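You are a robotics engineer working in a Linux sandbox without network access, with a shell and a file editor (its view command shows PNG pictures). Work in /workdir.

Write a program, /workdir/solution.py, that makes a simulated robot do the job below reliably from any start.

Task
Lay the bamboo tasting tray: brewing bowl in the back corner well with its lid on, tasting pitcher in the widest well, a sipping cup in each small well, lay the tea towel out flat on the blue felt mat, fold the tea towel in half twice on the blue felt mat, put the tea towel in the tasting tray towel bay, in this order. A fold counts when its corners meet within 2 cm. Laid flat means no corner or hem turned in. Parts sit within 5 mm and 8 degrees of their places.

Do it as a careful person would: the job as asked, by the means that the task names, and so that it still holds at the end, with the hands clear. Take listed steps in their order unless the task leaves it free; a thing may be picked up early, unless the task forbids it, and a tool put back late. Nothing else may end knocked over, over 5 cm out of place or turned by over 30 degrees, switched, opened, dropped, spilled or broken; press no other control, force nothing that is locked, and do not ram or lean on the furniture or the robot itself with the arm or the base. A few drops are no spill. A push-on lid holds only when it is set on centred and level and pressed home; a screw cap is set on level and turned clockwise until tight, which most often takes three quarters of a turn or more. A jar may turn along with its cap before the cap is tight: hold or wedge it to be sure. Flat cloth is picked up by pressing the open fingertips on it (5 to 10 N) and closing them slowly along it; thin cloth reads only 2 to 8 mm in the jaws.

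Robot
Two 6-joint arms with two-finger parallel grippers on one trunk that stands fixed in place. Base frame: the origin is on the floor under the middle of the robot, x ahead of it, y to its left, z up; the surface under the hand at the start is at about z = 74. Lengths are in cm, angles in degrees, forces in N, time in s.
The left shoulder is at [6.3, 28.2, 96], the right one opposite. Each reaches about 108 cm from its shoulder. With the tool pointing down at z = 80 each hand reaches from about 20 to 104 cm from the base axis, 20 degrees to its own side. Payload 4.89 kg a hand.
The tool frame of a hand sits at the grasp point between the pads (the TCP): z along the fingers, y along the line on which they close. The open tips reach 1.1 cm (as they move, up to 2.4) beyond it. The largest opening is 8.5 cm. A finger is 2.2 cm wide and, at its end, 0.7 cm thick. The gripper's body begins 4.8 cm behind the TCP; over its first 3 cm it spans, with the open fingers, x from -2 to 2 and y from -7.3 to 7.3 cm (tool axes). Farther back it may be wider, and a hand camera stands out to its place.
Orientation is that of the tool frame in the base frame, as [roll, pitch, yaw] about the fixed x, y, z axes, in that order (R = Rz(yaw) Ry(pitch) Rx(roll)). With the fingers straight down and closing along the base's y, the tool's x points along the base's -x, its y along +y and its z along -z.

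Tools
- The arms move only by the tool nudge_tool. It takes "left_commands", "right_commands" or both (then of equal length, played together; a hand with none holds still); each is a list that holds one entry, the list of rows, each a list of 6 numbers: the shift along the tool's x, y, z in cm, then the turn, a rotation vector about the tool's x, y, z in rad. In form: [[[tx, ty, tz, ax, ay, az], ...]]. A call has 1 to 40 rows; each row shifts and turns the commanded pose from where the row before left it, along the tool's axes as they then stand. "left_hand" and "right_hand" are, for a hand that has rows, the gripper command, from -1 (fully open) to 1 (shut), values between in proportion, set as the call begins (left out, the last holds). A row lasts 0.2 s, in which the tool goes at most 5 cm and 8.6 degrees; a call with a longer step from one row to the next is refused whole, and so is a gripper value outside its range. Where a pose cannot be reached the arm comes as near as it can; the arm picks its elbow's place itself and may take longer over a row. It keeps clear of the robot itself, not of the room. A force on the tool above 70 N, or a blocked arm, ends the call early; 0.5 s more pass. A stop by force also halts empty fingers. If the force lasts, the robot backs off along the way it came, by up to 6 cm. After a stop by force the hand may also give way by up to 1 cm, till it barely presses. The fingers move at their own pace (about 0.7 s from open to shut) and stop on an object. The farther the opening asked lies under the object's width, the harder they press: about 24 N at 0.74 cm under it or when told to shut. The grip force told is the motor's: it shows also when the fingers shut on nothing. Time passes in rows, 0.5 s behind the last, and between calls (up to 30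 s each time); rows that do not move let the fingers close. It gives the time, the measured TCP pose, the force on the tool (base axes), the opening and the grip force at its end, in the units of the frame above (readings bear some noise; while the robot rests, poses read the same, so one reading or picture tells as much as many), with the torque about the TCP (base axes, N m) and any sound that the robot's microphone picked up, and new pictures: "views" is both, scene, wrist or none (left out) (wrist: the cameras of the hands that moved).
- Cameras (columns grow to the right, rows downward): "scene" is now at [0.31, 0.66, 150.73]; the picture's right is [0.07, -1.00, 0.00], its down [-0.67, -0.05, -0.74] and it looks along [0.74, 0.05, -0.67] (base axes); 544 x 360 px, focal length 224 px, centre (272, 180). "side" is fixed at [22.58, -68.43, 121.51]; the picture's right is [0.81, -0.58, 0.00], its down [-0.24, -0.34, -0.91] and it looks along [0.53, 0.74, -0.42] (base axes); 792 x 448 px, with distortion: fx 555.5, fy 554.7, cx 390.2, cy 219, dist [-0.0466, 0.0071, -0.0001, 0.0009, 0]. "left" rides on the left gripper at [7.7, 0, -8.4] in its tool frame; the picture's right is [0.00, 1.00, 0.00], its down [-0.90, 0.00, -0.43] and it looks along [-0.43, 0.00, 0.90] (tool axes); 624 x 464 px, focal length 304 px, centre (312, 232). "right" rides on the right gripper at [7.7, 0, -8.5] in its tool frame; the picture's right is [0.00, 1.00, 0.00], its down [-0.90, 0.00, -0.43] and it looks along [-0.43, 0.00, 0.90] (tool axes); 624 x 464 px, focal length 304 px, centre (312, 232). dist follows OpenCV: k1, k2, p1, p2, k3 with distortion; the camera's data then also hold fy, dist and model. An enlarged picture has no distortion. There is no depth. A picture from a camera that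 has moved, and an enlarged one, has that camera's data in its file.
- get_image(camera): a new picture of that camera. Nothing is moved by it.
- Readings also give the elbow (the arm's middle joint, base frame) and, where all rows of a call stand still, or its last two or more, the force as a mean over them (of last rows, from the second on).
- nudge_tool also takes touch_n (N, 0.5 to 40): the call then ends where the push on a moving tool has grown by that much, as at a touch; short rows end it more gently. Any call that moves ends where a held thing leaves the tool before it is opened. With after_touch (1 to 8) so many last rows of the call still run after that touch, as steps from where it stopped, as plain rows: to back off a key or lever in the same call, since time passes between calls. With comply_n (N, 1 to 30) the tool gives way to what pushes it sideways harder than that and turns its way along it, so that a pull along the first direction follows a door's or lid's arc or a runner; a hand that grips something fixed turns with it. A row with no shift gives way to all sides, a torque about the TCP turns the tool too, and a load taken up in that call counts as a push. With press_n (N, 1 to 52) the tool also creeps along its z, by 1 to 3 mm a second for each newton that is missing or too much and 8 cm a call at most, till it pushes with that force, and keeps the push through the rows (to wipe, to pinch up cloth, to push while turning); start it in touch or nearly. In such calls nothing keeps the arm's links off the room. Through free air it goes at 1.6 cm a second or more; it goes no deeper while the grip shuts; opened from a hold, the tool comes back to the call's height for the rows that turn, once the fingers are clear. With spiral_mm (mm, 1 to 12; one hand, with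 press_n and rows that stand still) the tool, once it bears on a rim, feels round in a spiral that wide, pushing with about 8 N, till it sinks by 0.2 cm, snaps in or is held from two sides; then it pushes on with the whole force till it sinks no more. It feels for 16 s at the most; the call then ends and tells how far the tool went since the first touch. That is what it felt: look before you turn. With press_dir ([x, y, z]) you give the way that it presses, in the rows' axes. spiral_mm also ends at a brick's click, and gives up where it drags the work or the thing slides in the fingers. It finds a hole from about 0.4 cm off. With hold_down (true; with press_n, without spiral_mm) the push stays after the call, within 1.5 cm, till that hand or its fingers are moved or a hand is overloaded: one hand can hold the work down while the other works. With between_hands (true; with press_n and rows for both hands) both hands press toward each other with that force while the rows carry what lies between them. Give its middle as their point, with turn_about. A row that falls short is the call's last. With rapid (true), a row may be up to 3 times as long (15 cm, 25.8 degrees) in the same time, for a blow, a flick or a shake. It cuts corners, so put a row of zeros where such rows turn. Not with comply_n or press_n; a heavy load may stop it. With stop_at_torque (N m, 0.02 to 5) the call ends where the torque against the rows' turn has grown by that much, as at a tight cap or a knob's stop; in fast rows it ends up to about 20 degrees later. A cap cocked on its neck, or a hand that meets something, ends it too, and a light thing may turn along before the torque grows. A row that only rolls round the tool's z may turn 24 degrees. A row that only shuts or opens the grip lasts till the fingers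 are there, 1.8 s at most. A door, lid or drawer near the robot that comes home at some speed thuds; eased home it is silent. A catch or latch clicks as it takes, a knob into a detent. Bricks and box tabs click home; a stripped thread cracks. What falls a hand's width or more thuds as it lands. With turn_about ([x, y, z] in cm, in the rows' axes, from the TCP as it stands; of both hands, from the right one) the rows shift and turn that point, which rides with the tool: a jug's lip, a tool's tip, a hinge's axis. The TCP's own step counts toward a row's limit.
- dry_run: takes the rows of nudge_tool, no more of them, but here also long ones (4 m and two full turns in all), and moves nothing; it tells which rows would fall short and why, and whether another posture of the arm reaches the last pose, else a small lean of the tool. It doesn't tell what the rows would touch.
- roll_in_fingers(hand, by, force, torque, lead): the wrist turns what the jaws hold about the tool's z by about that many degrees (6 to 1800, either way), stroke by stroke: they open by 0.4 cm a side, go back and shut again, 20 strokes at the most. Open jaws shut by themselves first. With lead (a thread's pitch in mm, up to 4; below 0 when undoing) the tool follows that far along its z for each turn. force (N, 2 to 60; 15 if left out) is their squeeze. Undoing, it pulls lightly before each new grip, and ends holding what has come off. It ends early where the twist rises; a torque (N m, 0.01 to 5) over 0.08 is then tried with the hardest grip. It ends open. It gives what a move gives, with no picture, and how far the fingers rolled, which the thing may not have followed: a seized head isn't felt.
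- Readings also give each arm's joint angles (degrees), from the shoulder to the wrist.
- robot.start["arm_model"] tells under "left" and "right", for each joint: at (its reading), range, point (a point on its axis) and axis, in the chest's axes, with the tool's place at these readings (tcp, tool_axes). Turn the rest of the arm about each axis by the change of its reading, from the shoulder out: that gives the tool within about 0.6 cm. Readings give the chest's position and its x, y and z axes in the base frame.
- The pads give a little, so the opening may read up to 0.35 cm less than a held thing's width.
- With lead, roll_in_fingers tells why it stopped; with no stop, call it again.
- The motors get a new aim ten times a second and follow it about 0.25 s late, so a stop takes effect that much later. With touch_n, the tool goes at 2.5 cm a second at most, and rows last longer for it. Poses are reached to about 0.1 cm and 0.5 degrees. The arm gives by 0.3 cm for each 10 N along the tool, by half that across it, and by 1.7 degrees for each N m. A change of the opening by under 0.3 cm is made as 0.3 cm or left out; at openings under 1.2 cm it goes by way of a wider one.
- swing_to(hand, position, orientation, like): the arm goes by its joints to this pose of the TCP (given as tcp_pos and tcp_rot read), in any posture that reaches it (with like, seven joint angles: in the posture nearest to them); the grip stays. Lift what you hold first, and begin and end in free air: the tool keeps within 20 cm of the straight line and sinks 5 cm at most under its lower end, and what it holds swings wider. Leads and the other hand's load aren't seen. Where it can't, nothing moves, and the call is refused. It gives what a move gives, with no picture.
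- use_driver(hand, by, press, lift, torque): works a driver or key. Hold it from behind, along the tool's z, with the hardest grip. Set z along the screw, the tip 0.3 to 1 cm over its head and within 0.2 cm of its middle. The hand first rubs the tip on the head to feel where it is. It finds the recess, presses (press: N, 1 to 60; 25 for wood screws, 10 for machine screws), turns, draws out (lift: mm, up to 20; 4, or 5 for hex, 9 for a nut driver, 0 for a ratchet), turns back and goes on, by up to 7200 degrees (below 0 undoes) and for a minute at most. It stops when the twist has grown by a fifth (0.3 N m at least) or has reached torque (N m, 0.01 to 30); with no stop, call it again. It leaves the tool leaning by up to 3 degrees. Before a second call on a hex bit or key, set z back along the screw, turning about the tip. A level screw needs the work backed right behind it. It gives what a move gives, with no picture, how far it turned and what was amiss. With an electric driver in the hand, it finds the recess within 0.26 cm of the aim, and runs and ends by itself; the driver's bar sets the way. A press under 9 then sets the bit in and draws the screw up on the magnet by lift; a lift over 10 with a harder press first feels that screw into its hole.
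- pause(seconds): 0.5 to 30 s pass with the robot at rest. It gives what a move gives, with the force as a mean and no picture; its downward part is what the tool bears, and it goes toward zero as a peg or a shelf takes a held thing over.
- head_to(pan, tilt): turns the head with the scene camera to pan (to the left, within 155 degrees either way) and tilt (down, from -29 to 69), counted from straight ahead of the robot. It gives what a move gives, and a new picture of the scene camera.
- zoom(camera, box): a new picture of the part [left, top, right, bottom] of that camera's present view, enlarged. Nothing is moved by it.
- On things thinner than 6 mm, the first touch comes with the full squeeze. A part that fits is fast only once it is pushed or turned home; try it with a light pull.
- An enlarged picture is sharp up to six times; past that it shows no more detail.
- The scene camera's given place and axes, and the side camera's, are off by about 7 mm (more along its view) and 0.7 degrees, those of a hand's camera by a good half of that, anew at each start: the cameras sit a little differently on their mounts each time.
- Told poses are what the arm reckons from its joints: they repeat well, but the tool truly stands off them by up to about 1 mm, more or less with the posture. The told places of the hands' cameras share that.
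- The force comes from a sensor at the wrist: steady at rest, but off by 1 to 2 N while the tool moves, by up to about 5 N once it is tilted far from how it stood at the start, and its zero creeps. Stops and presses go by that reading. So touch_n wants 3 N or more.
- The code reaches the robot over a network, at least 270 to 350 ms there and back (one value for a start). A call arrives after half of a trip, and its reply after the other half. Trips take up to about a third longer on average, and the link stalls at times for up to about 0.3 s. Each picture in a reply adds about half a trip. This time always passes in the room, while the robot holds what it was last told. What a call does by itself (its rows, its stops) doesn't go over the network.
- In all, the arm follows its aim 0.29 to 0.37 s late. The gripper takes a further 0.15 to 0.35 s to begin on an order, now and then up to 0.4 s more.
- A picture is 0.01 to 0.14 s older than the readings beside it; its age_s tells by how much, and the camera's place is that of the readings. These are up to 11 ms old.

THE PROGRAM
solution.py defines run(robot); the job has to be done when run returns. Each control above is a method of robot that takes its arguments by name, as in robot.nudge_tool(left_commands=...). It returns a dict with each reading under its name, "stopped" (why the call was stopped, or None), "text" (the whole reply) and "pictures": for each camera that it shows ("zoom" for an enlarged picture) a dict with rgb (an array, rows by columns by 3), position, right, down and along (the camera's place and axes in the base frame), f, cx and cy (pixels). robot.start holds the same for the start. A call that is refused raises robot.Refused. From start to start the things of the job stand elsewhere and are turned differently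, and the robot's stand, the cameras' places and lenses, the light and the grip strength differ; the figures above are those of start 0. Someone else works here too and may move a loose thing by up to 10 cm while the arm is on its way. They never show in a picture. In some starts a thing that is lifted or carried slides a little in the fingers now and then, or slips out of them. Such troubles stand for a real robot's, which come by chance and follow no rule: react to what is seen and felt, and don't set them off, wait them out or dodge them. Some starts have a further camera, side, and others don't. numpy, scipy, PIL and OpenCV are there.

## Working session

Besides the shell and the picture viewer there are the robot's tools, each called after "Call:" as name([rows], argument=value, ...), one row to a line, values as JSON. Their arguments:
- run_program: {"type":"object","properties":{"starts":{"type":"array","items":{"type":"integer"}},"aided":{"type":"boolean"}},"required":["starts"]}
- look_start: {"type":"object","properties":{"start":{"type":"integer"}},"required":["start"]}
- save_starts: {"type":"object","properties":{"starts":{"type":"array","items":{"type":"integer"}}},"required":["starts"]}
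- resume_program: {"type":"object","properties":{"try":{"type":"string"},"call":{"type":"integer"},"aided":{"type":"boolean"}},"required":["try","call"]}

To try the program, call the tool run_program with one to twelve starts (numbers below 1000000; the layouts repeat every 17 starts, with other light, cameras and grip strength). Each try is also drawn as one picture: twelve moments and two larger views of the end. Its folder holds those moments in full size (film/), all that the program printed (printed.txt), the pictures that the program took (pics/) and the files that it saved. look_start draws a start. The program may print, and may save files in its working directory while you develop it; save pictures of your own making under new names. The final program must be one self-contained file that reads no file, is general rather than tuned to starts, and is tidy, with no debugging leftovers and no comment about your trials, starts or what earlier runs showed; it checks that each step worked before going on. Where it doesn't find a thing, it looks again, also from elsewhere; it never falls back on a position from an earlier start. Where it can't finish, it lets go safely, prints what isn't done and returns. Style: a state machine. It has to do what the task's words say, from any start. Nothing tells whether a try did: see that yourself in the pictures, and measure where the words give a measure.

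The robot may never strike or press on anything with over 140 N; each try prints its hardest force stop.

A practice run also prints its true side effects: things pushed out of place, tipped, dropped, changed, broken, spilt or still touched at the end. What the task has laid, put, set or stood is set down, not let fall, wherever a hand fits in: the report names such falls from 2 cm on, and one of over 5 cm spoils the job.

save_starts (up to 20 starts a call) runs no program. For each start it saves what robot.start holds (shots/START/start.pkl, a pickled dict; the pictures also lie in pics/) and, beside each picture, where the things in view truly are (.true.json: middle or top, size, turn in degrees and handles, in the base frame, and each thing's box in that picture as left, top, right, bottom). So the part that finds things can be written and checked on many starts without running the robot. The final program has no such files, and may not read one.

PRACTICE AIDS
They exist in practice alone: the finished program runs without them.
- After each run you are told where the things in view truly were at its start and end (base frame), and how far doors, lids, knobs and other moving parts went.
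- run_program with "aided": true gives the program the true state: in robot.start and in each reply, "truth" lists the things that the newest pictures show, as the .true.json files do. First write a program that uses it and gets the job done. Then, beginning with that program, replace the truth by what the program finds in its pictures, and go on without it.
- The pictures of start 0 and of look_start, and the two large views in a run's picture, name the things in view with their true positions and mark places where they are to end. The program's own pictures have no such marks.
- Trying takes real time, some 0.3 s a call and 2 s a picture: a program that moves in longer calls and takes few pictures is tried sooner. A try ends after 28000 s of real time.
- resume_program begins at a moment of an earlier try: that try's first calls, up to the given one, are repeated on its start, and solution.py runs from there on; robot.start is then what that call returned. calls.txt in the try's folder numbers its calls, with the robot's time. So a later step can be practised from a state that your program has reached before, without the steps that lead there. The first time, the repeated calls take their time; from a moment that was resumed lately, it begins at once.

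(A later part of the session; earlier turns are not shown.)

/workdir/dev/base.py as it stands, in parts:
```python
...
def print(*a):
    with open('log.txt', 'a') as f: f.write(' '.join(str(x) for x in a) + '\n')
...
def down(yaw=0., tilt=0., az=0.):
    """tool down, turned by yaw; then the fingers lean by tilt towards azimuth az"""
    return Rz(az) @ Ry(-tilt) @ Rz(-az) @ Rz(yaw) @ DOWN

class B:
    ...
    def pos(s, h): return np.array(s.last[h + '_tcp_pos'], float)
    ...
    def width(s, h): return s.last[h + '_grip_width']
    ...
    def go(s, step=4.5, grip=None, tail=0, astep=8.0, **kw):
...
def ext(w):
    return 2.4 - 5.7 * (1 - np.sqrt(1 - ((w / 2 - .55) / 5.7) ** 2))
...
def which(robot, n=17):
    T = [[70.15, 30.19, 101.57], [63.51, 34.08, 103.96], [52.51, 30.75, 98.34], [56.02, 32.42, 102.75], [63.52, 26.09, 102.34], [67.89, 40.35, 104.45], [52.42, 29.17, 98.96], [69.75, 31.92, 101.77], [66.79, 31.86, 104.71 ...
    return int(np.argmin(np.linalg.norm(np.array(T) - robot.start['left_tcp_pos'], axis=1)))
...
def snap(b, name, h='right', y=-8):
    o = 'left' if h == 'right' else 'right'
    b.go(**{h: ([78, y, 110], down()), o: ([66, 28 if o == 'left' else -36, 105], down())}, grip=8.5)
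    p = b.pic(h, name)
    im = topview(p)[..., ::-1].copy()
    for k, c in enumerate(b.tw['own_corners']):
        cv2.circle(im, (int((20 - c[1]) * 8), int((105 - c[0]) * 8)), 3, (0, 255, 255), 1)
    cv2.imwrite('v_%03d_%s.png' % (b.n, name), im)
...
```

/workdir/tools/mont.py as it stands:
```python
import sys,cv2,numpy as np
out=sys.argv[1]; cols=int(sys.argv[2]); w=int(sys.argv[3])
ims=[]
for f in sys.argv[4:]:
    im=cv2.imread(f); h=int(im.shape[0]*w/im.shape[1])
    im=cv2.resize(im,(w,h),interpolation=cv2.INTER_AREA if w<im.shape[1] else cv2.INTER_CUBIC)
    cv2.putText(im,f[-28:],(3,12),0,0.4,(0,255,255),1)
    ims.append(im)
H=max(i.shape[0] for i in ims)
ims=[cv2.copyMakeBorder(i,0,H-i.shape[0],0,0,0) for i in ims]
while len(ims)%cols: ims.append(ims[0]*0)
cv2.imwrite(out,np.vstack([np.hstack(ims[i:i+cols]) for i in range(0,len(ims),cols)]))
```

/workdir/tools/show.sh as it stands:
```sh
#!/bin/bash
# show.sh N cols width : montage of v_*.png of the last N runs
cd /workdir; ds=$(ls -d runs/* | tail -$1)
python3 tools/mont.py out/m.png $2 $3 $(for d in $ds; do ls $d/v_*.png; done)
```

View /workdir/out/m.png

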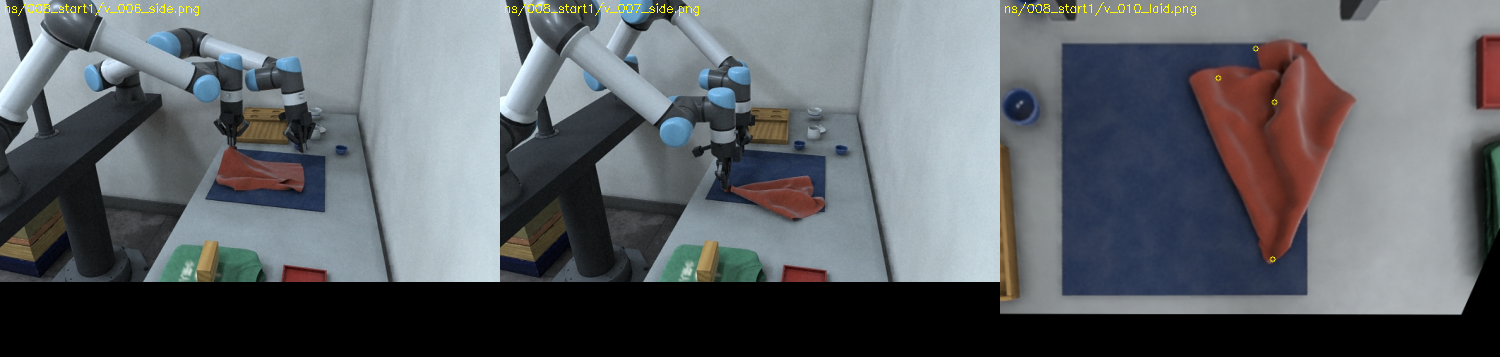

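```bash
cd /workdir; cat > dev/e6.py <<'E'
def pinch3(b, h, p, R, w, press, mode):
    e = ext(w); p = np.array(p)
    b.go(**{h: [(p - R[:, 2] * e + [0, 0, 4], R), (p - R[:, 2] * e + [0, 0, 0.6], R)]}, grip=w)
    pd = [float(v) for v in R.T @ [0, 0, -1]]
    still = {h: (None, None)}
    b.go(**still, tail=2, press_n=press, press_dir=pd)
    t = b.last['time_s']
    if mode == 'one':
        b.go(**still, tail=1, press_n=press, grip=0, press_dir=pd)
    elif mode == 'low':
        b.go(**still, tail=1, press_n=press, grip=1.3, press_dir=pd)
        b.go(**still, tail=1, press_n=2, grip=0, press_dir=pd)
    elif mode == 'up':
        b.go(**still, tail=1, press_n=press, grip=1.3, press_dir=pd)
        b.go(**{h: (b.pos(h) + [0, 0, .15], None)}, tail=1, grip=0)
    return b.last['time_s'] - t
def run(robot):
    b = B(robot); v = which(robot); h = 'right'
    b.go(left=([62, 34, 100], down()))
    pinch3(b, h, [68.4, -23.8, 74.5], down(45), 3, 7, 'one')
    b.go(right=[([72, -26, 116], None), ([86, -26, 116], down(30)), ([85, -25, 112], None), ([72, -3, 80], None), ([69, 2, 78], None)], step=3.5)
    b.go(right=(None, None), grip=3, tail=1)
    b.go(right=(b.pos(h) + [0, 0, 4], None))
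    rng = np.random.default_rng(v)
    mode = ['one', 'low', 'up'][v % 3]; press = [5, 7, 10, 5][v // 3]
    A0 = np.array(b.tw['own_corners'][3])
    for k in range(8):
        A, C = np.array(b.tw['own_corners'][3]), np.array(b.tw['own_corners'][1])
        u = C - A; u[2] = 0; u /= np.linalg.norm(u)
        w = [3, 4.5][k % 2]; d = [2.2, 3.5][k // 2 % 2] + (w - 3) * .3; rel = [0, 45, 90, 0][(k // 4 + 2 * (v // 6)) % 4]; tilt = rng.choice([0, 15])
        yaw = np.degrees(np.arctan2(u[1], u[0])) + 90 + rel
        yaw = (yaw + 90) % 180 - 90
        R = down(yaw, tilt, yaw)
        p = A + u * d; p[2] = 74.5
        dt = pinch3(b, h, p, R, w, press, mode)
        w0, g0 = b.width(h), b.last[h + '_finger_force']
        q = b.pos(h)
        b.go(right=[(q + [0, 0, 2], None), (q + [0, 0, 14] + 3 * u, None)], step=2)
        A1 = np.array(b.tw['own_corners'][3]); tip = b.pos(h) + R[:, 2] * 2.4
        print(f"RES mode={mode} press={press} w={w} d={d:.1f} rel={rel} tilt={tilt} dt={dt:.1f} w0={w0} g0={g0} w1={b.width(h)} g1={b.last[h + '_finger_force']} held={A1[2] > 80} off={np.round(R.T @ (A1 - tip), 1)}")
        q2 = q + (A0 - A) * [1, 1, 0]
        b.go(right=[(q2 + [0, 0, 3], None), (q2 + [0, 0, .8], None)], step=3)
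        b.go(right=(None, None), grip=3, tail=1)
        b.go(right=(b.pos(h) + [0, 0, 4], None))
        print('    after', np.round(np.array(b.tw['own_corners'][3]) - A0, 1))
    snap(b, 'end')
E
cat dev/base.py dev/e6.py > solution.py
```

```text
(no output)
```

Call:
run_program(starts=[0,1,2,3,4,5,6,7,8,9,10,11], aided=true)

```text
start 0: the program ran to its end; ended at 144 s after 65 calls; force stops 0; side effects: none; picture: runs/009_start0/film.png
truly, at the start (base frame, cm): bamboo tasting tray middle [73.7, 30.3, 75.1], turned -91.0 degrees; brewing bowl middle [91.9, 48.8, 76.4], turned -7.0 degrees; tasting pitcher middle [90.9, 25.2, 76.4], turned -3.0 degrees; sipping cup middle [91.5, 16.2, 75.4], turned 2.0 degrees; sipping cup middle [104.1, 18.1, 75.4], turned -13.0 degrees; brewing bowl lid middle [96.8, 34.3, 75.3], turned 4.0 degrees; tea towel middle [77.4, -31.9, 75.4], its own corners [[80.0, -33.5, 74.1], [85.5, -37.3, 74.1], [72.6, -39.1, 74.1], [66.9, -22.2, 74.7]], 37% lying open; blue felt mat top [81.0, -5.5, 74.4], turned -90.0 degrees; tasting tray towel bay top [73.6, 23.5, 74.6], turned -91.0 degrees; bamboo size sign middle [74.0, -56.0, 80.9], turned -85.0 degrees
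truly, at the end (base frame, cm): bamboo tasting tray middle [73.7, 30.3, 75.1], turned -91.0 degrees; brewing bowl middle [91.9, 48.8, 76.4], turned -7.0 degrees; tasting pitcher middle [90.9, 25.2, 76.4], turned -3.0 degrees; sipping cup middle [91.5, 16.2, 75.4], turned 2.0 degrees; sipping cup middle [104.1, 18.1, 75.4], turned -13.0 degrees; brewing bowl lid middle [96.8, 34.3, 75.3], turned 4.0 degrees; tea towel middle [87.1, -23.6, 76.0], its own corners [[88.8, -26.9, 74.1], [88.3, -14.5, 75.2], [83.7, -30.0, 74.5], [90.3, -27.5, 75.0]], 19% lying open; blue felt mat top [81.0, -5.5, 74.4], turned -90.0 degrees; tasting tray towel bay top [73.6, 23.5, 74.6], turned -91.0 degrees

start 1: the program ran to its end; ended at 168 s after 73 calls; force stops 0; side effects: none; picture: runs/009_start1/film.png
truly, at the start (base frame, cm): bamboo tasting tray middle [72.2, 36.6, 75.1], turned -86.0 degrees; brewing bowl middle [93.8, 48.5, 76.4], turned 17.0 degrees; tasting pitcher middle [94.2, 27.5, 76.4], turned -7.0 degrees; sipping cup middle [89.0, 16.7, 75.4], turned 9.0 degrees; sipping cup middle [104.8, 15.4, 75.4], turned -21.0 degrees; brewing bowl lid middle [96.0, 35.7, 75.3], turned 3.0 degrees; tea towel middle [77.4, -31.9, 75.4], its own corners [[80.0, -33.5, 74.1], [85.5, -37.3, 74.1], [72.6, -39.1, 74.1], [66.9, -22.2, 74.7]], 37% lying open; blue felt mat top [81.0, -5.5, 74.4], turned -90.0 degrees; tasting tray towel bay top [72.7, 29.8, 74.6], turned -86.0 degrees; bamboo size sign middle [74.0, -56.0, 80.9], turned -85.0 degrees; folded green t-shirt middle [74.3, -55.7, 77.1], turned -89.0 degrees; folded green t-shirt middle [75.4, -56.4, 75.0], turned -91.0 degrees
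truly, at the end (base frame, cm): bamboo tasting tray middle [72.2, 36.6, 75.1], turned -86.0 degrees; brewing bowl middle [93.8, 48.5, 76.4], turned 17.0 degrees; tasting pitcher middle [94.2, 27.5, 76.4], turned -7.0 degrees; sipping cup middle [89.0, 16.7, 75.4], turned 9.0 degrees; sipping cup middle [104.8, 15.4, 75.4], turned -21.0 degrees; brewing bowl lid middle [96.0, 35.7, 75.3], turned 3.0 degrees; tea towel middle [83.7, -26.1, 76.3], its own corners [[91.9, -27.9, 74.1], [82.7, -31.2, 74.1], [81.9, -23.1, 74.2], [83.0, -17.7, 74.5]], 22% lying open; blue felt mat top [81.0, -5.5, 74.4], turned -90.0 degrees; tasting tray towel bay top [72.7, 29.8, 74.6], turned -86.0 degrees

start 2: the program ran to its end; ended at 147 s after 73 calls; force stops 0; side effects: none; picture: runs/009_start2/film.png
truly, at the start (base frame, cm): bamboo tasting tray middle [74.0, 32.7, 75.1], turned -86.0 degrees; brewing bowl middle [93.2, 45.3, 76.4], turned 11.0 degrees; tasting pitcher middle [94.6, 27.7, 76.4], turned -10.0 degrees; sipping cup middle [90.8, 19.5, 75.4], turned -14.0 degrees; sipping cup middle [101.0, 17.4, 75.4], turned 21.0 degrees; brewing bowl lid middle [96.8, 35.9, 75.3], turned 2.0 degrees; tea towel middle [77.4, -31.9, 75.4], its own corners [[80.0, -33.5, 74.1], [85.5, -37.3, 74.1], [72.6, -39.1, 74.1], [66.9, -22.2, 74.7]], 37% lying open; blue felt mat top [81.0, -5.5, 74.4], turned -90.0 degrees; tasting tray towel bay top [74.4, 25.9, 74.6], turned -86.0 degrees
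truly, at the end (base frame, cm): bamboo tasting tray middle [74.0, 32.7, 75.1], turned -86.0 degrees; brewing bowl middle [93.2, 45.3, 76.4], turned 11.0 degrees; tasting pitcher middle [94.6, 27.7, 76.4], turned -10.0 degrees; sipping cup middle [90.8, 19.5, 75.4], turned -14.0 degrees; sipping cup middle [101.0, 17.4, 75.4], turned 21.0 degrees; brewing bowl lid middle [96.8, 35.9, 75.3], turned 2.0 degrees; tea towel middle [87.1, -29.4, 75.4], its own corners [[87.3, -39.0, 74.1], [92.3, -26.8, 74.1], [83.9, -33.9, 74.1], [92.6, -33.8, 74.6]], 24% lying open; blue felt mat top [81.0, -5.5, 74.4], turned -90.0 degrees; tasting tray towel bay top [74.4, 25.9, 74.6], turned -86.0 degrees

start 3: the program ran to its end; ended at 138 s after 65 calls; force stops 0; side effects: none; picture: runs/009_start3/film.png
truly, at the start (base frame, cm): bamboo tasting tray middle [72.8, 36.4, 75.1], turned -96.0 degrees; brewing bowl middle [94.2, 49.5, 76.4], turned -22.0 degrees; tasting pitcher middle [92.6, 27.2, 76.4], turned -4.0 degrees; sipping cup middle [91.0, 15.9, 75.4], turned 3.0 degrees; sipping cup middle [103.6, 7.7, 75.4], turned -34.0 degrees; brewing bowl lid middle [95.3, 38.0, 75.3], turned -14.0 degrees; tea towel middle [77.4, -31.9, 75.4], its own corners [[80.0, -33.5, 74.1], [85.5, -37.3, 74.1], [72.6, -39.1, 74.1], [66.9, -22.2, 74.7]], 37% lying open; blue felt mat top [81.0, -5.5, 74.4], turned -90.0 degrees; tasting tray towel bay top [72.1, 29.6, 74.6], turned -96.0 degrees; bamboo size sign middle [74.0, -56.0, 80.9], turned -85.0 degrees; folded green t-shirt middle [74.3, -55.7, 77.1], turned -89.0 degrees; folded green t-shirt middle [75.4, -56.4, 75.0], turned -91.0 degrees
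truly, at the end (base frame, cm): bamboo tasting tray middle [72.8, 36.4, 75.1], turned -96.0 degrees; brewing bowl middle [94.2, 49.5, 76.4], turned -22.0 degrees; tasting pitcher middle [92.6, 27.2, 76.4], turned -4.0 degrees; sipping cup middle [91.0, 15.9, 75.4], turned 3.0 degrees; sipping cup middle [103.6, 7.7, 75.4], turned -34.0 degrees; brewing bowl lid middle [95.3, 38.0, 75.3], turned -14.0 degrees; tea towel middle [89.8, -27.7, 75.7], its own corners [[89.1, -27.8, 74.6], [87.8, -23.8, 74.1], [92.9, -32.8, 74.1], [93.3, -32.7, 74.2]], 21% lying open; blue felt mat top [81.0, -5.5, 74.4], turned -90.0 degrees; tasting tray towel bay top [72.1, 29.6, 74.6], turned -96.0 degrees

start 4: the program ran to its end; ended at 172 s after 73 calls; force stops 0; side effects: none; picture: runs/009_start4/film.png
truly, at the start (base frame, cm): bamboo tasting tray middle [71.6, 35.5, 75.1], turned -88.0 degrees; brewing bowl middle [101.4, 36.8, 76.4], turned -3.0 degrees; tasting pitcher middle [87.8, 26.3, 76.4], turned 12.0 degrees; sipping cup middle [91.0, 16.3, 75.4], turned 5.0 degrees; sipping cup middle [96.4, 24.9, 75.4], turned -22.0 degrees; brewing bowl lid middle [91.4, 40.0, 75.3], turned 3.0 degrees; tea towel middle [77.4, -31.9, 75.4], its own corners [[80.0, -33.5, 74.1], [85.5, -37.3, 74.1], [72.6, -39.1, 74.1], [66.9, -22.2, 74.7]], 37% lying open; blue felt mat top [81.0, -5.5, 74.4], turned -90.0 degrees; tasting tray towel bay top [71.8, 28.7, 74.6], turned -88.0 degrees; bamboo size sign middle [74.0, -56.0, 80.9], turned -85.0 degrees; folded green t-shirt middle [74.3, -55.7, 77.1], turned -89.0 degrees; folded green t-shirt middle [75.4, -56.4, 75.0], turned -91.0 degrees
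truly, at the end (base frame, cm): bamboo tasting tray middle [71.6, 35.5, 75.1], turned -88.0 degrees; brewing bowl middle [101.4, 36.8, 76.4], turned -3.0 degrees; tasting pitcher middle [87.8, 26.3, 76.4], turned 12.0 degrees; sipping cup middle [91.0, 16.3, 75.4], turned 5.0 degrees; sipping cup middle [96.4, 24.9, 75.4], turned -22.0 degrees; brewing bowl lid middle [91.4, 40.0, 75.3], turned 3.0 degrees; tea towel middle [87.5, -25.5, 75.8], its own corners [[92.8, -31.3, 74.1], [88.7, -18.9, 74.5], [81.1, -32.4, 74.2], [94.3, -27.7, 76.3]], 23% lying open; blue felt mat top [81.0, -5.5, 74.4], turned -90.0 degrees; tasting tray towel bay top [71.8, 28.7, 74.6], turned -88.0 degrees

start 5: the program ran to its end; ended at 147 s after 73 calls; force stops 0; side effects: none; picture: runs/009_start5/film.png
truly, at the start (base frame, cm): bamboo tasting tray middle [73.3, 36.4, 75.1], turned -94.0 degrees; brewing bowl middle [97.3, 47.7, 76.4], turned 16.0 degrees; tasting pitcher middle [94.0, 28.0, 76.4], turned 0.0 degrees; sipping cup middle [91.6, 17.1, 75.4], turned 4.0 degrees; sipping cup middle [100.4, 19.0, 75.4], turned 5.0 degrees; brewing bowl lid middle [97.5, 35.9, 75.3], turned 3.0 degrees; tea towel middle [77.4, -31.9, 75.4], its own corners [[80.0, -33.5, 74.1], [85.5, -37.3, 74.1], [72.6, -39.1, 74.1], [66.9, -22.2, 74.7]], 37% lying open; blue felt mat top [81.0, -5.5, 74.4], turned -90.0 degrees; tasting tray towel bay top [72.8, 29.6, 74.6], turned -94.0 degrees
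truly, at the end (base frame, cm): bamboo tasting tray middle [73.3, 36.4, 75.1], turned -94.0 degrees; brewing bowl middle [97.3, 47.7, 76.4], turned 16.0 degrees; tasting pitcher middle [94.0, 28.0, 76.4], turned 0.0 degrees; sipping cup middle [91.6, 17.1, 75.4], turned 4.0 degrees; sipping cup middle [100.4, 19.0, 75.4], turned 5.0 degrees; brewing bowl lid middle [97.5, 35.9, 75.3], turned 3.0 degrees; tea towel middle [88.6, -27.1, 75.8], its own corners [[82.6, -26.9, 74.5], [76.7, -24.7, 74.6], [88.6, -31.0, 74.4], [92.7, -27.3, 74.1]], 25% lying open; blue felt mat top [81.0, -5.5, 74.4], turned -90.0 degrees; tasting tray towel bay top [72.8, 29.6, 74.6], turned -94.0 degrees

start 6: the program ran to its end; ended at 140 s after 65 calls; force stops 0; side effects: none; picture: runs/009_start6/film.png
truly, at the start (base frame, cm): bamboo tasting tray middle [72.8, 34.3, 75.1], turned -91.0 degrees; brewing bowl middle [97.0, 44.5, 76.4], turned -24.0 degrees; tasting pitcher middle [93.6, 26.7, 76.4], turned 4.0 degrees; sipping cup middle [89.1, 18.6, 75.4], turned -23.0 degrees; sipping cup middle [103.5, 18.4, 75.4], turned -5.0 degrees; brewing bowl lid middle [95.8, 35.2, 75.3], turned 4.0 degrees; tea towel middle [77.4, -31.9, 75.4], its own corners [[80.0, -33.5, 74.1], [85.5, -37.3, 74.1], [72.6, -39.1, 74.1], [66.9, -22.2, 74.7]], 37% lying open; blue felt mat top [81.0, -5.5, 74.4], turned -90.0 degrees; tasting tray towel bay top [72.6, 27.5, 74.6], turned -91.0 degrees; bamboo size sign middle [74.0, -56.0, 80.9], turned -85.0 degrees; folded green t-shirt middle [74.3, -55.7, 77.1], turned -89.0 degrees
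truly, at the end (base frame, cm): bamboo tasting tray middle [72.8, 34.3, 75.1], turned -91.0 degrees; brewing bowl middle [97.0, 44.5, 76.4], turned -24.0 degrees; tasting pitcher middle [93.6, 26.7, 76.4], turned 4.0 degrees; sipping cup middle [89.1, 18.6, 75.4], turned -23.0 degrees; sipping cup middle [103.5, 18.4, 75.4], turned -5.0 degrees; brewing bowl lid middle [95.8, 35.2, 75.3], turned 4.0 degrees; tea towel middle [84.2, -24.6, 75.8], its own corners [[80.4, -18.9, 74.6], [83.4, -21.2, 75.1], [80.5, -22.5, 74.5], [86.3, -20.9, 77.9]], 22% lying open; blue felt mat top [81.0, -5.5, 74.4], turned -90.0 degrees; tasting tray towel bay top [72.6, 27.5, 74.6], turned -91.0 degrees

start 7: the program ran to its end; ended at 163 s after 73 calls; force stops 0; side effects: none; picture: runs/009_start7/film.png
truly, at the start (base frame, cm): bamboo tasting tray middle [74.0, 35.4, 75.1], turned -88.0 degrees; brewing bowl middle [92.3, 44.0, 76.4], turned 4.0 degrees; tasting pitcher middle [91.5, 27.5, 76.4], turned -6.0 degrees; sipping cup middle [90.3, 15.4, 75.4], turned -2.0 degrees; sipping cup middle [104.9, 16.1, 75.4], turned 22.0 degrees; brewing bowl lid middle [94.0, 35.7, 75.3], turned -6.0 degrees; tea towel middle [77.4, -31.9, 75.4], its own corners [[80.0, -33.5, 74.1], [85.5, -37.3, 74.1], [72.6, -39.1, 74.1], [66.9, -22.2, 74.7]], 37% lying open; blue felt mat top [81.0, -5.5, 74.4], turned -90.0 degrees; tasting tray towel bay top [74.2, 28.6, 74.6], turned -88.0 degrees
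truly, at the end (base frame, cm): bamboo tasting tray middle [74.0, 35.4, 75.1], turned -88.0 degrees; brewing bowl middle [92.3, 44.0, 76.4], turned 4.0 degrees; tasting pitcher middle [91.5, 27.5, 76.4], turned -6.0 degrees; sipping cup middle [90.3, 15.4, 75.4], turned -2.0 degrees; sipping cup middle [104.9, 16.1, 75.4], turned 22.0 degrees; brewing bowl lid middle [94.0, 35.7, 75.3], turned -6.0 degrees; tea towel middle [86.9, -28.4, 75.7], its own corners [[89.1, -32.1, 74.1], [84.7, -25.6, 74.1], [87.1, -32.4, 74.1], [91.3, -33.6, 74.4]], 24% lying open; blue felt mat top [81.0, -5.5, 74.4], turned -90.0 degrees; tasting tray towel bay top [74.2, 28.6, 74.6], turned -88.0 degrees

start 8: the program ran to its end; ended at 136 s after 73 calls; force stops 0; side effects: none; picture: runs/009_start8/film.png
truly, at the start (base frame, cm): bamboo tasting tray middle [74.0, 32.0, 75.1], turned -90.0 degrees; brewing bowl middle [96.0, 47.1, 76.4], turned -3.0 degrees; tasting pitcher middle [91.9, 27.1, 76.4], turned -2.0 degrees; sipping cup middle [91.3, 14.8, 75.4], turned -3.0 degrees; sipping cup middle [100.4, 12.9, 75.4], turned 26.0 degrees; brewing bowl lid middle [92.5, 35.7, 75.3], turned 27.0 degrees; tea towel middle [77.4, -31.9, 75.4], its own corners [[80.0, -33.5, 74.1], [85.5, -37.3, 74.1], [72.6, -39.1, 74.1], [66.9, -22.2, 74.7]], 37% lying open; blue felt mat top [81.0, -5.5, 74.4], turned -90.0 degrees; tasting tray towel bay top [74.0, 25.2, 74.6], turned -90.0 degrees; bamboo size sign middle [74.0, -56.0, 80.9], turned -85.0 degrees; folded green t-shirt middle [74.3, -55.7, 77.1], turned -89.0 degrees; folded green t-shirt middle [75.4, -56.4, 75.0], turned -91.0 degrees
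truly, at the end (base frame, cm): bamboo tasting tray middle [74.0, 32.0, 75.1], turned -90.0 degrees; brewing bowl middle [96.0, 47.1, 76.4], turned -3.0 degrees; tasting pitcher middle [91.9, 27.1, 76.4], turned -2.0 degrees; sipping cup middle [91.3, 14.8, 75.4], turned -3.0 degrees; sipping cup middle [100.4, 12.9, 75.4], turned 26.0 degrees; brewing bowl lid middle [92.5, 35.7, 75.3], turned 27.0 degrees; tea towel middle [87.7, -28.9, 75.7], its own corners [[90.8, -30.4, 74.1], [81.1, -24.1, 74.5], [88.7, -36.5, 74.3], [91.7, -31.4, 74.1]], 23% lying open; blue felt mat top [81.0, -5.5, 74.4], turned -90.0 degrees; tasting tray towel bay top [74.0, 25.2, 74.6], turned -90.0 degrees

start 9: the program ran to its end; ended at 132 s after 65 calls; force stops 0; side effects: none; picture: runs/009_start9/film.png
truly, at the start (base frame, cm): bamboo tasting tray middle [74.6, 33.8, 75.1], turned -89.0 degrees; brewing bowl middle [97.5, 47.7, 76.4], turned -1.0 degrees; tasting pitcher middle [94.3, 27.3, 76.4], turned -4.0 degrees; sipping cup middle [91.3, 14.4, 75.4], turned -11.0 degrees; sipping cup middle [101.4, 19.7, 75.4], turned -2.0 degrees; brewing bowl lid middle [91.2, 39.7, 75.3], turned 1.0 degrees; tea towel middle [77.4, -31.9, 75.4], its own corners [[80.0, -33.5, 74.1], [85.5, -37.3, 74.1], [72.6, -39.1, 74.1], [66.9, -22.2, 74.7]], 37% lying open; blue felt mat top [81.0, -5.5, 74.4], turned -90.0 degrees; tasting tray towel bay top [74.7, 27.0, 74.6], turned -89.0 degrees
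truly, at the end (base frame, cm): bamboo tasting tray middle [74.6, 33.8, 75.1], turned -89.0 degrees; brewing bowl middle [97.5, 47.7, 76.4], turned -1.0 degrees; tasting pitcher middle [94.3, 27.3, 76.4], turned -4.0 degrees; sipping cup middle [91.3, 14.4, 75.4], turned -11.0 degrees; sipping cup middle [101.4, 19.7, 75.4], turned -2.0 degrees; brewing bowl lid middle [91.2, 39.7, 75.3], turned 1.0 degrees; tea towel middle [87.6, -25.2, 75.6], its own corners [[85.1, -28.4, 74.1], [89.0, -21.5, 74.7], [89.2, -27.8, 74.5], [92.9, -29.5, 74.1]], 21% lying open; blue felt mat top [81.0, -5.5, 74.4], turned -90.0 degrees; tasting tray towel bay top [74.7, 27.0, 74.6], turned -89.0 degrees

start 10: the program ran to its end; ended at 167 s after 73 calls; force stops 0; side effects: none; picture: runs/009_start10/film.png
truly, at the start (base frame, cm): bamboo tasting tray middle [72.3, 32.0, 75.1], turned -94.0 degrees; brewing bowl middle [94.5, 45.7, 76.4], turned 5.0 degrees; tasting pitcher middle [90.5, 24.4, 76.4], turned -9.0 degrees; sipping cup middle [89.6, 16.9, 75.4], turned -2.0 degrees; sipping cup middle [99.0, 15.8, 75.4], turned 11.0 degrees; brewing bowl lid middle [96.7, 35.4, 75.3], turned -15.0 degrees; tea towel middle [77.4, -31.9, 75.4], its own corners [[80.0, -33.5, 74.1], [85.5, -37.3, 74.1], [72.6, -39.1, 74.1], [66.9, -22.2, 74.7]], 37% lying open; blue felt mat top [81.0, -5.5, 74.4], turned -90.0 degrees; tasting tray towel bay top [71.8, 25.2, 74.6], turned -94.0 degrees
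truly, at the end (base frame, cm): bamboo tasting tray middle [72.3, 32.0, 75.1], turned -94.0 degrees; brewing bowl middle [94.5, 45.7, 76.4], turned 5.0 degrees; tasting pitcher middle [90.5, 24.4, 76.4], turned -9.0 degrees; sipping cup middle [89.6, 16.9, 75.4], turned -2.0 degrees; sipping cup middle [99.0, 15.8, 75.4], turned 11.0 degrees; brewing bowl lid middle [96.7, 35.4, 75.3], turned -15.0 degrees; tea towel middle [87.9, -28.5, 75.5], its own corners [[91.3, -32.1, 74.1], [81.5, -24.3, 74.4], [91.0, -33.9, 74.1], [96.2, -30.0, 74.1]], 27% lying open; blue felt mat top [81.0, -5.5, 74.4], turned -90.0 degrees; tasting tray towel bay top [71.8, 25.2, 74.6], turned -94.0 degrees

start 11: the program ran to its end; ended at 143 s after 73 calls; force stops 0; side effects: none; picture: runs/009_start11/film.png
truly, at the start (base frame, cm): bamboo tasting tray middle [73.4, 36.6, 75.1], turned -89.0 degrees; brewing bowl middle [98.4, 43.9, 76.4], turned 2.0 degrees; tasting pitcher middle [94.1, 27.2, 76.4], turned -5.0 degrees; sipping cup middle [90.1, 15.4, 75.4], turned -16.0 degrees; sipping cup middle [102.1, 9.8, 75.4], turned -13.0 degrees; brewing bowl lid middle [90.5, 35.5, 75.3], turned 1.0 degrees; tea towel middle [77.4, -31.9, 75.4], its own corners [[80.0, -33.5, 74.1], [85.5, -37.3, 74.1], [72.6, -39.1, 74.1], [66.9, -22.2, 74.7]], 37% lying open; blue felt mat top [81.0, -5.5, 74.4], turned -90.0 degrees; tasting tray towel bay top [73.6, 29.8, 74.6], turned -89.0 degrees; bamboo size sign middle [74.0, -56.0, 80.9], turned -85.0 degrees; folded green t-shirt middle [74.3, -55.7, 77.1], turned -89.0 degrees; folded green t-shirt middle [75.4, -56.4, 75.0], turned -91.0 degrees
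truly, at the end (base frame, cm): bamboo tasting tray middle [73.4, 36.6, 75.1], turned -89.0 degrees; brewing bowl middle [98.4, 43.9, 76.4], turned 2.0 degrees; tasting pitcher middle [94.1, 27.2, 76.4], turned -5.0 degrees; sipping cup middle [90.1, 15.4, 75.4], turned -16.0 degrees; sipping cup middle [102.1, 9.8, 75.4], turned -13.0 degrees; brewing bowl lid middle [90.5, 35.5, 75.3], turned 1.0 degrees; tea towel middle [86.4, -28.4, 75.6], its own corners [[86.3, -32.0, 74.1], [81.0, -24.2, 74.3], [87.9, -36.7, 74.3], [89.3, -27.6, 74.1]], 22% lying open; blue felt mat top [81.0, -5.5, 74.4], turned -90.0 degrees; tasting tray towel bay top [73.6, 29.8, 74.6], turned -89.0 degrees
```

```bash
cd /workdir; for i in 0 1 2 3 4 5 6 7 8 9 10 11; do d=$(ls -d runs/*_start$i | tail -1); echo $d $(tail -1 $d/log.txt | cut -c1-25); grep RES $d/log.txt | sed -E 's/RES mode=//; s/(press|held|off)=//g'; done;  tools/show.sh 12 6 300
```

```text
runs/009_start0 tw [[88.8, -26.9, 74.
one 5 w=3 d=2.2 rel=0 tilt=15 dt=6.2 w0=0.23 g0=5.4 w1=0.23 g1=4.8 True [-0.  -1.2  0.4]
one 5 w=4.5 d=2.7 rel=0 tilt=15 dt=4.1 w0=0.87 g0=22.1 w1=0.81 g1=20.9 True [-0.2 -0.5  0.4]
one 5 w=3 d=3.5 rel=0 tilt=15 dt=6.2 w0=0.32 g0=5.4 w1=0.29 g1=4.0 True [ 0.8 -3.  -0.2]
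one 5 w=4.5 d=4.0 rel=0 tilt=0 dt=2.7 w0=0.75 g0=15.2 w1=0.49 g1=23.8 True [-0.9 -1.7  0.3]
one 5 w=3 d=2.2 rel=45 tilt=0 dt=2.1 w0=0.64 g0=16.3 w1=0.52 g1=24.0 True [ 1.8 -2.  -0. ]
one 5 w=4.5 d=2.7 rel=45 tilt=0 dt=3.8 w0=0.49 g0=23.7 w1=0.43 g1=24.0 True [ 1.4 -0.4  0.5]
one 5 w=3 d=3.5 rel=45 tilt=0 dt=6.2 w0=0.43 g0=4.7 w1=0.35 g1=3.0 True [ 2.2 -2.4  3.5]
one 5 w=4.5 d=4.0 rel=45 tilt=0 dt=3.3 w0=0.41 g0=23.3 w1=0.41 g1=23.5 True [ 2.7 -2.8 -0.5]
runs/009_start1 [72 t=167.0 real=634] l [
low 5 w=3 d=2.2 rel=0 tilt=0 dt=4.7 w0=0.24 g0=20.7 w1=0.24 g1=20.3 True [0.2 0.5 0.8]
low 5 w=4.5 d=2.7 rel=0 tilt=15 dt=8.3 w0=0.53 g0=2.3 w1=0.31 g1=20.5 True [-0.9  0.8  0.8]
low 5 w=3 d=3.5 rel=0 tilt=15 dt=8.9 w0=0.41 g0=6.6 w1=0.36 g1=4.8 True [0.2 1.2 2.6]
low 5 w=4.5 d=4.0 rel=0 tilt=15 dt=8.6 w0=0.36 g0=3.8 w1=0.36 g1=4.0 True [1.3 1.5 3.9]
low 5 w=3 d=2.2 rel=45 tilt=0 dt=8.7 w0=0.41 g0=2.1 w1=0.17 g1=20.7 True [-4.2 -0.5  2.6]
low 5 w=4.5 d=2.7 rel=45 tilt=0 dt=9.0 w0=0.43 g0=2.9 w1=0.43 g1=2.5 True [-1.9 -0.   0.7]
low 5 w=3 d=3.5 rel=45 tilt=15 dt=4.8 w0=0.29 g0=20.4 w1=0.29 g1=21.0 True [-1.6  2.4  4. ]
low 5 w=4.5 d=4.0 rel=45 tilt=15 dt=4.5 w0=0.41 g0=20.6 w1=0.36 g1=20.5 True [-2.1  2.1  4.7]
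runs/009_start2 [72 t=145.9 real=588] l [
up 5 w=3 d=2.2 rel=0 tilt=15 dt=4.2 w0=0.16 g0=0.8 w1=0.0 g1=29.4 False [ 3.8 -6.1 13.1]
up 5 w=4.5 d=2.7 rel=0 tilt=0 dt=4.0 w0=0.51 g0=4.7 w1=0.27 g1=35.9 True [ 1.5 -0.1 -3.4]
up 5 w=3 d=3.5 rel=0 tilt=0 dt=4.2 w0=0.35 g0=13.2 w1=0.31 g1=13.3 True [ 0.5 -2.2  1.2]
up 5 w=4.5 d=4.0 rel=0 tilt=0 dt=5.0 w0=0.35 g0=36.0 w1=0.31 g1=35.0 True [-0.9 -1.3  1.4]
up 5 w=3 d=2.2 rel=45 tilt=0 dt=4.3 w0=0.31 g0=10.0 w1=0.31 g1=8.9 True [ 3.2 -1.8  2.9]
up 5 w=4.5 d=2.7 rel=45 tilt=15 dt=4.8 w0=0.7 g0=12.8 w1=0.55 g1=7.2 True [ 2.  -0.2 -0.7]
up 5 w=3 d=3.5 rel=45 tilt=0 dt=4.4 w0=0.39 g0=8.8 w1=0.39 g1=9.2 True [ 1.8 -3.2  1.4]
up 5 w=4.5 d=4.0 rel=45 tilt=0 dt=5.1 w0=0.66 g0=11.1 w1=0.66 g1=10.4 True [ 1.8 -1.9  0.5]
runs/009_start3 tw [[89.1, -27.8, 74.
one 7 w=3 d=2.2 rel=0 tilt=15 dt=6.2 w0=0.33 g0=8.9 w1=0.27 g1=8.0 True [ 0.8 -1.9  1.1]
one 7 w=4.5 d=2.7 rel=0 tilt=0 dt=6.2 w0=0.27 g0=5.6 w1=0.27 g1=5.4 True [-0.6 -2.4 -0.2]
one 7 w=3 d=3.5 rel=0 tilt=0 dt=1.9 w0=0.33 g0=31.0 w1=0.27 g1=31.3 True [-0.9 -1.3 -0.1]
one 7 w=4.5 d=4.0 rel=0 tilt=0 dt=3.0 w0=0.81 g0=28.6 w1=0.81 g1=28.1 True [ 0.  -1.1  1.1]
one 7 w=3 d=2.2 rel=45 tilt=0 dt=3.1 w0=0.57 g0=22.3 w1=0.33 g1=30.7 True [ 1.4 -1.4 -0.8]
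one 7 w=4.5 d=2.7 rel=45 tilt=15 dt=2.2 w0=0.51 g0=30.6 w1=0.48 g1=30.9 True [ 2.  -1.5 -1.9]
one 7 w=3 d=3.5 rel=45 tilt=15 dt=3.4 w0=0.36 g0=30.6 w1=0.36 g1=30.9 True [ 3.1 -0.6  0.8]
one 7 w=4.5 d=4.0 rel=45 tilt=15 dt=3.4 w0=0.99 g0=29.1 w1=0.99 g1=28.4 True [ 3.  -1.8  0.7]
runs/009_start4 [72 t=171.2 real=704] l [
low 7 w=3 d=2.2 rel=0 tilt=15 dt=8.7 w0=0.28 g0=4.6 w1=0.28 g1=4.5 True [ 0.3 -1.8  0.7]
low 7 w=4.5 d=2.7 rel=0 tilt=15 dt=4.9 w0=0.43 g0=23.7 w1=0.37 g1=23.4 True [-0.2 -0.2  0.6]
low 7 w=3 d=3.5 rel=0 tilt=15 dt=5.3 w0=0.4 g0=24.0 w1=0.4 g1=24.4 True [-1.2 -3.   1. ]
low 7 w=4.5 d=4.0 rel=0 tilt=15 dt=6.8 w0=0.56 g0=17.4 w1=0.47 g1=15.6 True [ 0.5 -3.4  2. ]
low 7 w=3 d=2.2 rel=45 tilt=15 dt=9.3 w0=0.47 g0=23.7 w1=0.43 g1=23.5 True [-2.7  1.1  1.4]
low 7 w=4.5 d=2.7 rel=45 tilt=15 dt=5.9 w0=0.78 g0=20.0 w1=0.47 g1=23.9 True [-1.7  1.5 -1.5]
low 7 w=3 d=3.5 rel=45 tilt=15 dt=8.6 w0=0.28 g0=3.0 w1=0.28 g1=2.9 True [ 1.4 -3.8  0.7]
low 7 w=4.5 d=4.0 rel=45 tilt=0 dt=4.3 w0=0.59 g0=10.0 w1=0.43 g1=23.9 True [ 1.9 -1.8 -1.8]
runs/009_start5 [72 t=146.3 real=570] l [
up 7 w=3 d=2.2 rel=0 tilt=15 dt=4.3 w0=0.4 g0=8.6 w1=0.29 g1=5.5 True [ 0.3 -1.7  0.9]
up 7 w=4.5 d=2.7 rel=0 tilt=15 dt=4.2 w0=0.32 g0=3.6 w1=0.24 g1=30.7 True [ 1.4 -3.7  1. ]
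up 7 w=3 d=3.5 rel=0 tilt=0 dt=4.0 w0=0.48 g0=5.6 w1=0.4 g1=3.8 True [-0.4 -2.6  5. ]
up 7 w=4.5 d=4.0 rel=0 tilt=15 dt=4.2 w0=0.51 g0=31.1 w1=0.51 g1=31.6 True [ 1.3 -2.3  3.9]
up 7 w=3 d=2.2 rel=45 tilt=0 dt=4.2 w0=0.4 g0=4.8 w1=0.19 g1=30.6 True [-2.1  4.5  5.9]
up 7 w=4.5 d=2.7 rel=45 tilt=15 dt=5.1 w0=0.24 g0=30.4 w1=0.24 g1=30.5 True [-2.3  4.2  5.5]
up 7 w=3 d=3.5 rel=45 tilt=15 dt=4.3 w0=0.29 g0=30.3 w1=0.19 g1=30.8 False [1.5 3.1 8.7]
up 7 w=4.5 d=4.0 rel=45 tilt=0 dt=4.2 w0=0.51 g0=21.1 w1=0.45 g1=19.2 True [-0.4  2.6  8.2]
runs/009_start6 [64 t=139.6 real=564] l [
one 10 w=3 d=2.2 rel=90 tilt=0 dt=6.2 w0=0.59 g0=16.9 w1=0.27 g1=43.4 True [-1.7 -0.   0.1]
one 10 w=4.5 d=2.7 rel=90 tilt=15 dt=3.1 w0=0.59 g0=33.3 w1=0.41 g1=42.6 True [-2.9  0.1 -0.5]
one 10 w=3 d=3.5 rel=90 tilt=15 dt=3.5 w0=0.36 g0=42.7 w1=0.32 g1=42.7 True [-3.6 -0.2  0.1]
one 10 w=4.5 d=4.0 rel=90 tilt=0 dt=2.7 w0=0.71 g0=29.7 w1=0.53 g1=42.4 True [-4.   0.7 -2.1]
one 10 w=3 d=2.2 rel=0 tilt=15 dt=6.2 w0=0.36 g0=6.1 w1=0.15 g1=42.1 True [1.7 1.1 1.9]
one 10 w=4.5 d=2.7 rel=0 tilt=0 dt=2.7 w0=0.59 g0=30.2 w1=0.36 g1=42.9 True [-0.1  0.7  0.4]
one 10 w=3 d=3.5 rel=0 tilt=15 dt=6.1 w0=0.53 g0=8.6 w1=0.44 g1=5.5 True [0.5 2.6 0.5]
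one 10 w=4.5 d=4.0 rel=0 tilt=0 dt=2.5 w0=0.53 g0=30.8 w1=0.53 g1=29.5 True [0.4 2.6 0.8]
runs/009_start7 tw [[89.1, -32.1, 74.
low 10 w=3 d=2.2 rel=90 tilt=15 dt=4.9 w0=0.2 g0=24.1 w1=0.17 g1=24.0 True [-2.   0.1 -0.9]
low 10 w=4.5 d=2.7 rel=90 tilt=15 dt=4.9 w0=0.49 g0=24.4 w1=0.49 g1=24.3 True [-1.4  0.1 -2.7]
low 10 w=3 d=3.5 rel=90 tilt=15 dt=8.3 w0=0.12 g0=2.7 w1=0.12 g1=3.0 True [-1.  -2.4  4.6]
low 10 w=4.5 d=4.0 rel=90 tilt=15 dt=8.7 w0=0.67 g0=7.7 w1=0.64 g1=7.3 True [-3.3  0.2 -2. ]
low 10 w=3 d=2.2 rel=0 tilt=15 dt=4.9 w0=0.67 g0=15.4 w1=0.64 g1=14.9 True [ 0.2 -1.4  0.3]
low 10 w=4.5 d=2.7 rel=0 tilt=15 dt=8.1 w0=0.64 g0=12.5 w1=0.64 g1=12.3 True [ 1.6 -1.  -0.6]
low 10 w=3 d=3.5 rel=0 tilt=15 dt=8.2 w0=0.41 g0=7.4 w1=0.41 g1=7.3 True [ 1.4 -2.7  1.2]
low 10 w=4.5 d=4.0 rel=0 tilt=0 dt=5.8 w0=0.87 g0=24.0 w1=0.81 g1=23.5 True [-0.5 -1.7  1.3]
runs/009_start8 [72 t=135.4 real=483] l [
up 10 w=3 d=2.2 rel=90 tilt=15 dt=3.8 w0=0.36 g0=4.7 w1=0.32 g1=4.6 True [-2.4 -0.3  0.7]
up 10 w=4.5 d=2.7 rel=90 tilt=0 dt=4.2 w0=0.43 g0=25.8 w1=0.43 g1=26.2 True [-2.3 -0.1 -0.2]
up 10 w=3 d=3.5 rel=90 tilt=0 dt=3.8 w0=0.5 g0=25.6 w1=0.5 g1=25.8 True [-2.6 -0.9  1.3]
up 10 w=4.5 d=4.0 rel=90 tilt=15 dt=4.2 w0=0.79 g0=23.0 w1=0.72 g1=21.0 True [-3.5 -0.9  2.4]
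up 10 w=3 d=2.2 rel=0 tilt=0 dt=4.0 w0=0.07 g0=2.4 w1=0.0 g1=0.1 False [ 0.  -5.  13.8]
up 10 w=4.5 d=2.7 rel=0 tilt=0 dt=3.8 w0=0.72 g0=17.6 w1=0.36 g1=8.1 True [-1.7 -2.2  0.8]
up 10 w=3 d=3.5 rel=0 tilt=15 dt=3.8 w0=0.29 g0=9.8 w1=0.29 g1=9.3 True [-1.3 -6.4  5.2]
up 10 w=4.5 d=4.0 rel=0 tilt=15 dt=3.6 w0=0.47 g0=6.2 w1=0.43 g1=4.8 True [ 0.7 -1.5  2.9]
runs/009_start9 [64 t=131.0 real=544] l [
one 5 w=3 d=2.2 rel=90 tilt=0 dt=2.6 w0=0.32 g0=31.1 w1=0.28 g1=30.6 True [-1.8  0.7  1.8]
one 5 w=4.5 d=2.7 rel=90 tilt=15 dt=2.1 w0=0.37 g0=31.2 w1=0.32 g1=30.5 True [-2.3 -1.1 -0.6]
one 5 w=3 d=3.5 rel=90 tilt=15 dt=1.9 w0=0.37 g0=30.7 w1=0.37 g1=30.5 True [-1.9 -0.6  1.3]
one 5 w=4.5 d=4.0 rel=90 tilt=0 dt=2.1 w0=0.39 g0=30.4 w1=0.39 g1=31.2 True [-4.6 -0.  -0.4]
one 5 w=3 d=2.2 rel=0 tilt=0 dt=6.1 w0=0.28 g0=5.7 w1=0.21 g1=2.5 True [ 3.8 -3.2  5.6]
one 5 w=4.5 d=2.7 rel=0 tilt=15 dt=6.1 w0=0.69 g0=14.0 w1=0.39 g1=5.4 True [ 0.5 -3.9  0.6]
one 5 w=3 d=3.5 rel=0 tilt=15 dt=2.7 w0=0.39 g0=30.9 w1=0.37 g1=31.0 True [ 1.1 -3.   1. ]
one 5 w=4.5 d=4.0 rel=0 tilt=15 dt=2.9 w0=0.44 g0=31.0 w1=0.44 g1=30.7 True [ 0.9 -3.4  1.4]
runs/009_start10 [72 t=166.0 real=538] l [
low 5 w=3 d=2.2 rel=90 tilt=15 dt=8.2 w0=0.15 g0=42.6 w1=0.15 g1=43.0 True [-2.  0.  0.]
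low 5 w=4.5 d=2.7 rel=90 tilt=15 dt=4.4 w0=0.25 g0=42.9 w1=0.25 g1=43.0 True [-1.7 -0.6 -1.4]
low 5 w=3 d=3.5 rel=90 tilt=0 dt=4.8 w0=0.0 g0=34.7 w1=0.0 g1=34.3 False [-5.7  0.4 12.2]
low 5 w=4.5 d=4.0 rel=90 tilt=0 dt=4.0 w0=0.21 g0=43.0 w1=0.21 g1=43.0 True [-3.2  0.7 -0.3]
low 5 w=3 d=2.2 rel=0 tilt=15 dt=8.4 w0=0.32 g0=6.4 w1=0.32 g1=6.1 True [-0.1 -1.5  0.6]
low 5 w=4.5 d=2.7 rel=0 tilt=15 dt=8.5 w0=0.25 g0=43.1 w1=0.25 g1=42.8 True [ 0.5 -1.4  1. ]
low 5 w=3 d=3.5 rel=0 tilt=15 dt=8.4 w0=0.29 g0=5.3 w1=0.29 g1=5.0 True [ 2.8 -2.9  2.3]
low 5 w=4.5 d=4.0 rel=0 tilt=0 dt=8.4 w0=0.36 g0=14.5 w1=0.36 g1=15.5 True [ 0.2 -2.1  2. ]
runs/009_start11 [72 t=142.6 real=493] l [
up 5 w=3 d=2.2 rel=90 tilt=0 dt=4.6 w0=0.0 g0=16.4 w1=0.0 g1=16.5 False [-5.9  0.5 14.1]
up 5 w=4.5 d=2.7 rel=90 tilt=0 dt=4.5 w0=0.16 g0=20.1 w1=0.16 g1=19.6 True [-0.9  0.6  3.5]
up 5 w=3 d=3.5 rel=90 tilt=15 dt=4.1 w0=0.66 g0=7.8 w1=0.35 g1=19.5 True [-3.1 -1.3  3.1]
up 5 w=4.5 d=4.0 rel=90 tilt=0 dt=3.3 w0=0.35 g0=6.7 w1=0.35 g1=6.1 True [-4.9  0.4  1.8]
up 5 w=3 d=2.2 rel=0 tilt=15 dt=4.1 w0=0.43 g0=6.7 w1=0.31 g1=4.4 True [ 1.6 -2.3  0.5]
up 5 w=4.5 d=2.7 rel=0 tilt=15 dt=3.9 w0=0.31 g0=5.3 w1=0.31 g1=5.4 True [-0.6 -2.   0. ]
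up 5 w=3 d=3.5 rel=0 tilt=15 dt=4.8 w0=0.2 g0=19.5 w1=0.2 g1=19.6 True [ 0.5 -4.5  6.8]
up 5 w=4.5 d=4.0 rel=0 tilt=0 dt=4.7 w0=0.86 g0=6.9 w1=0.59 g1=2.8 True [-0.3 -3.5  7.6]
```

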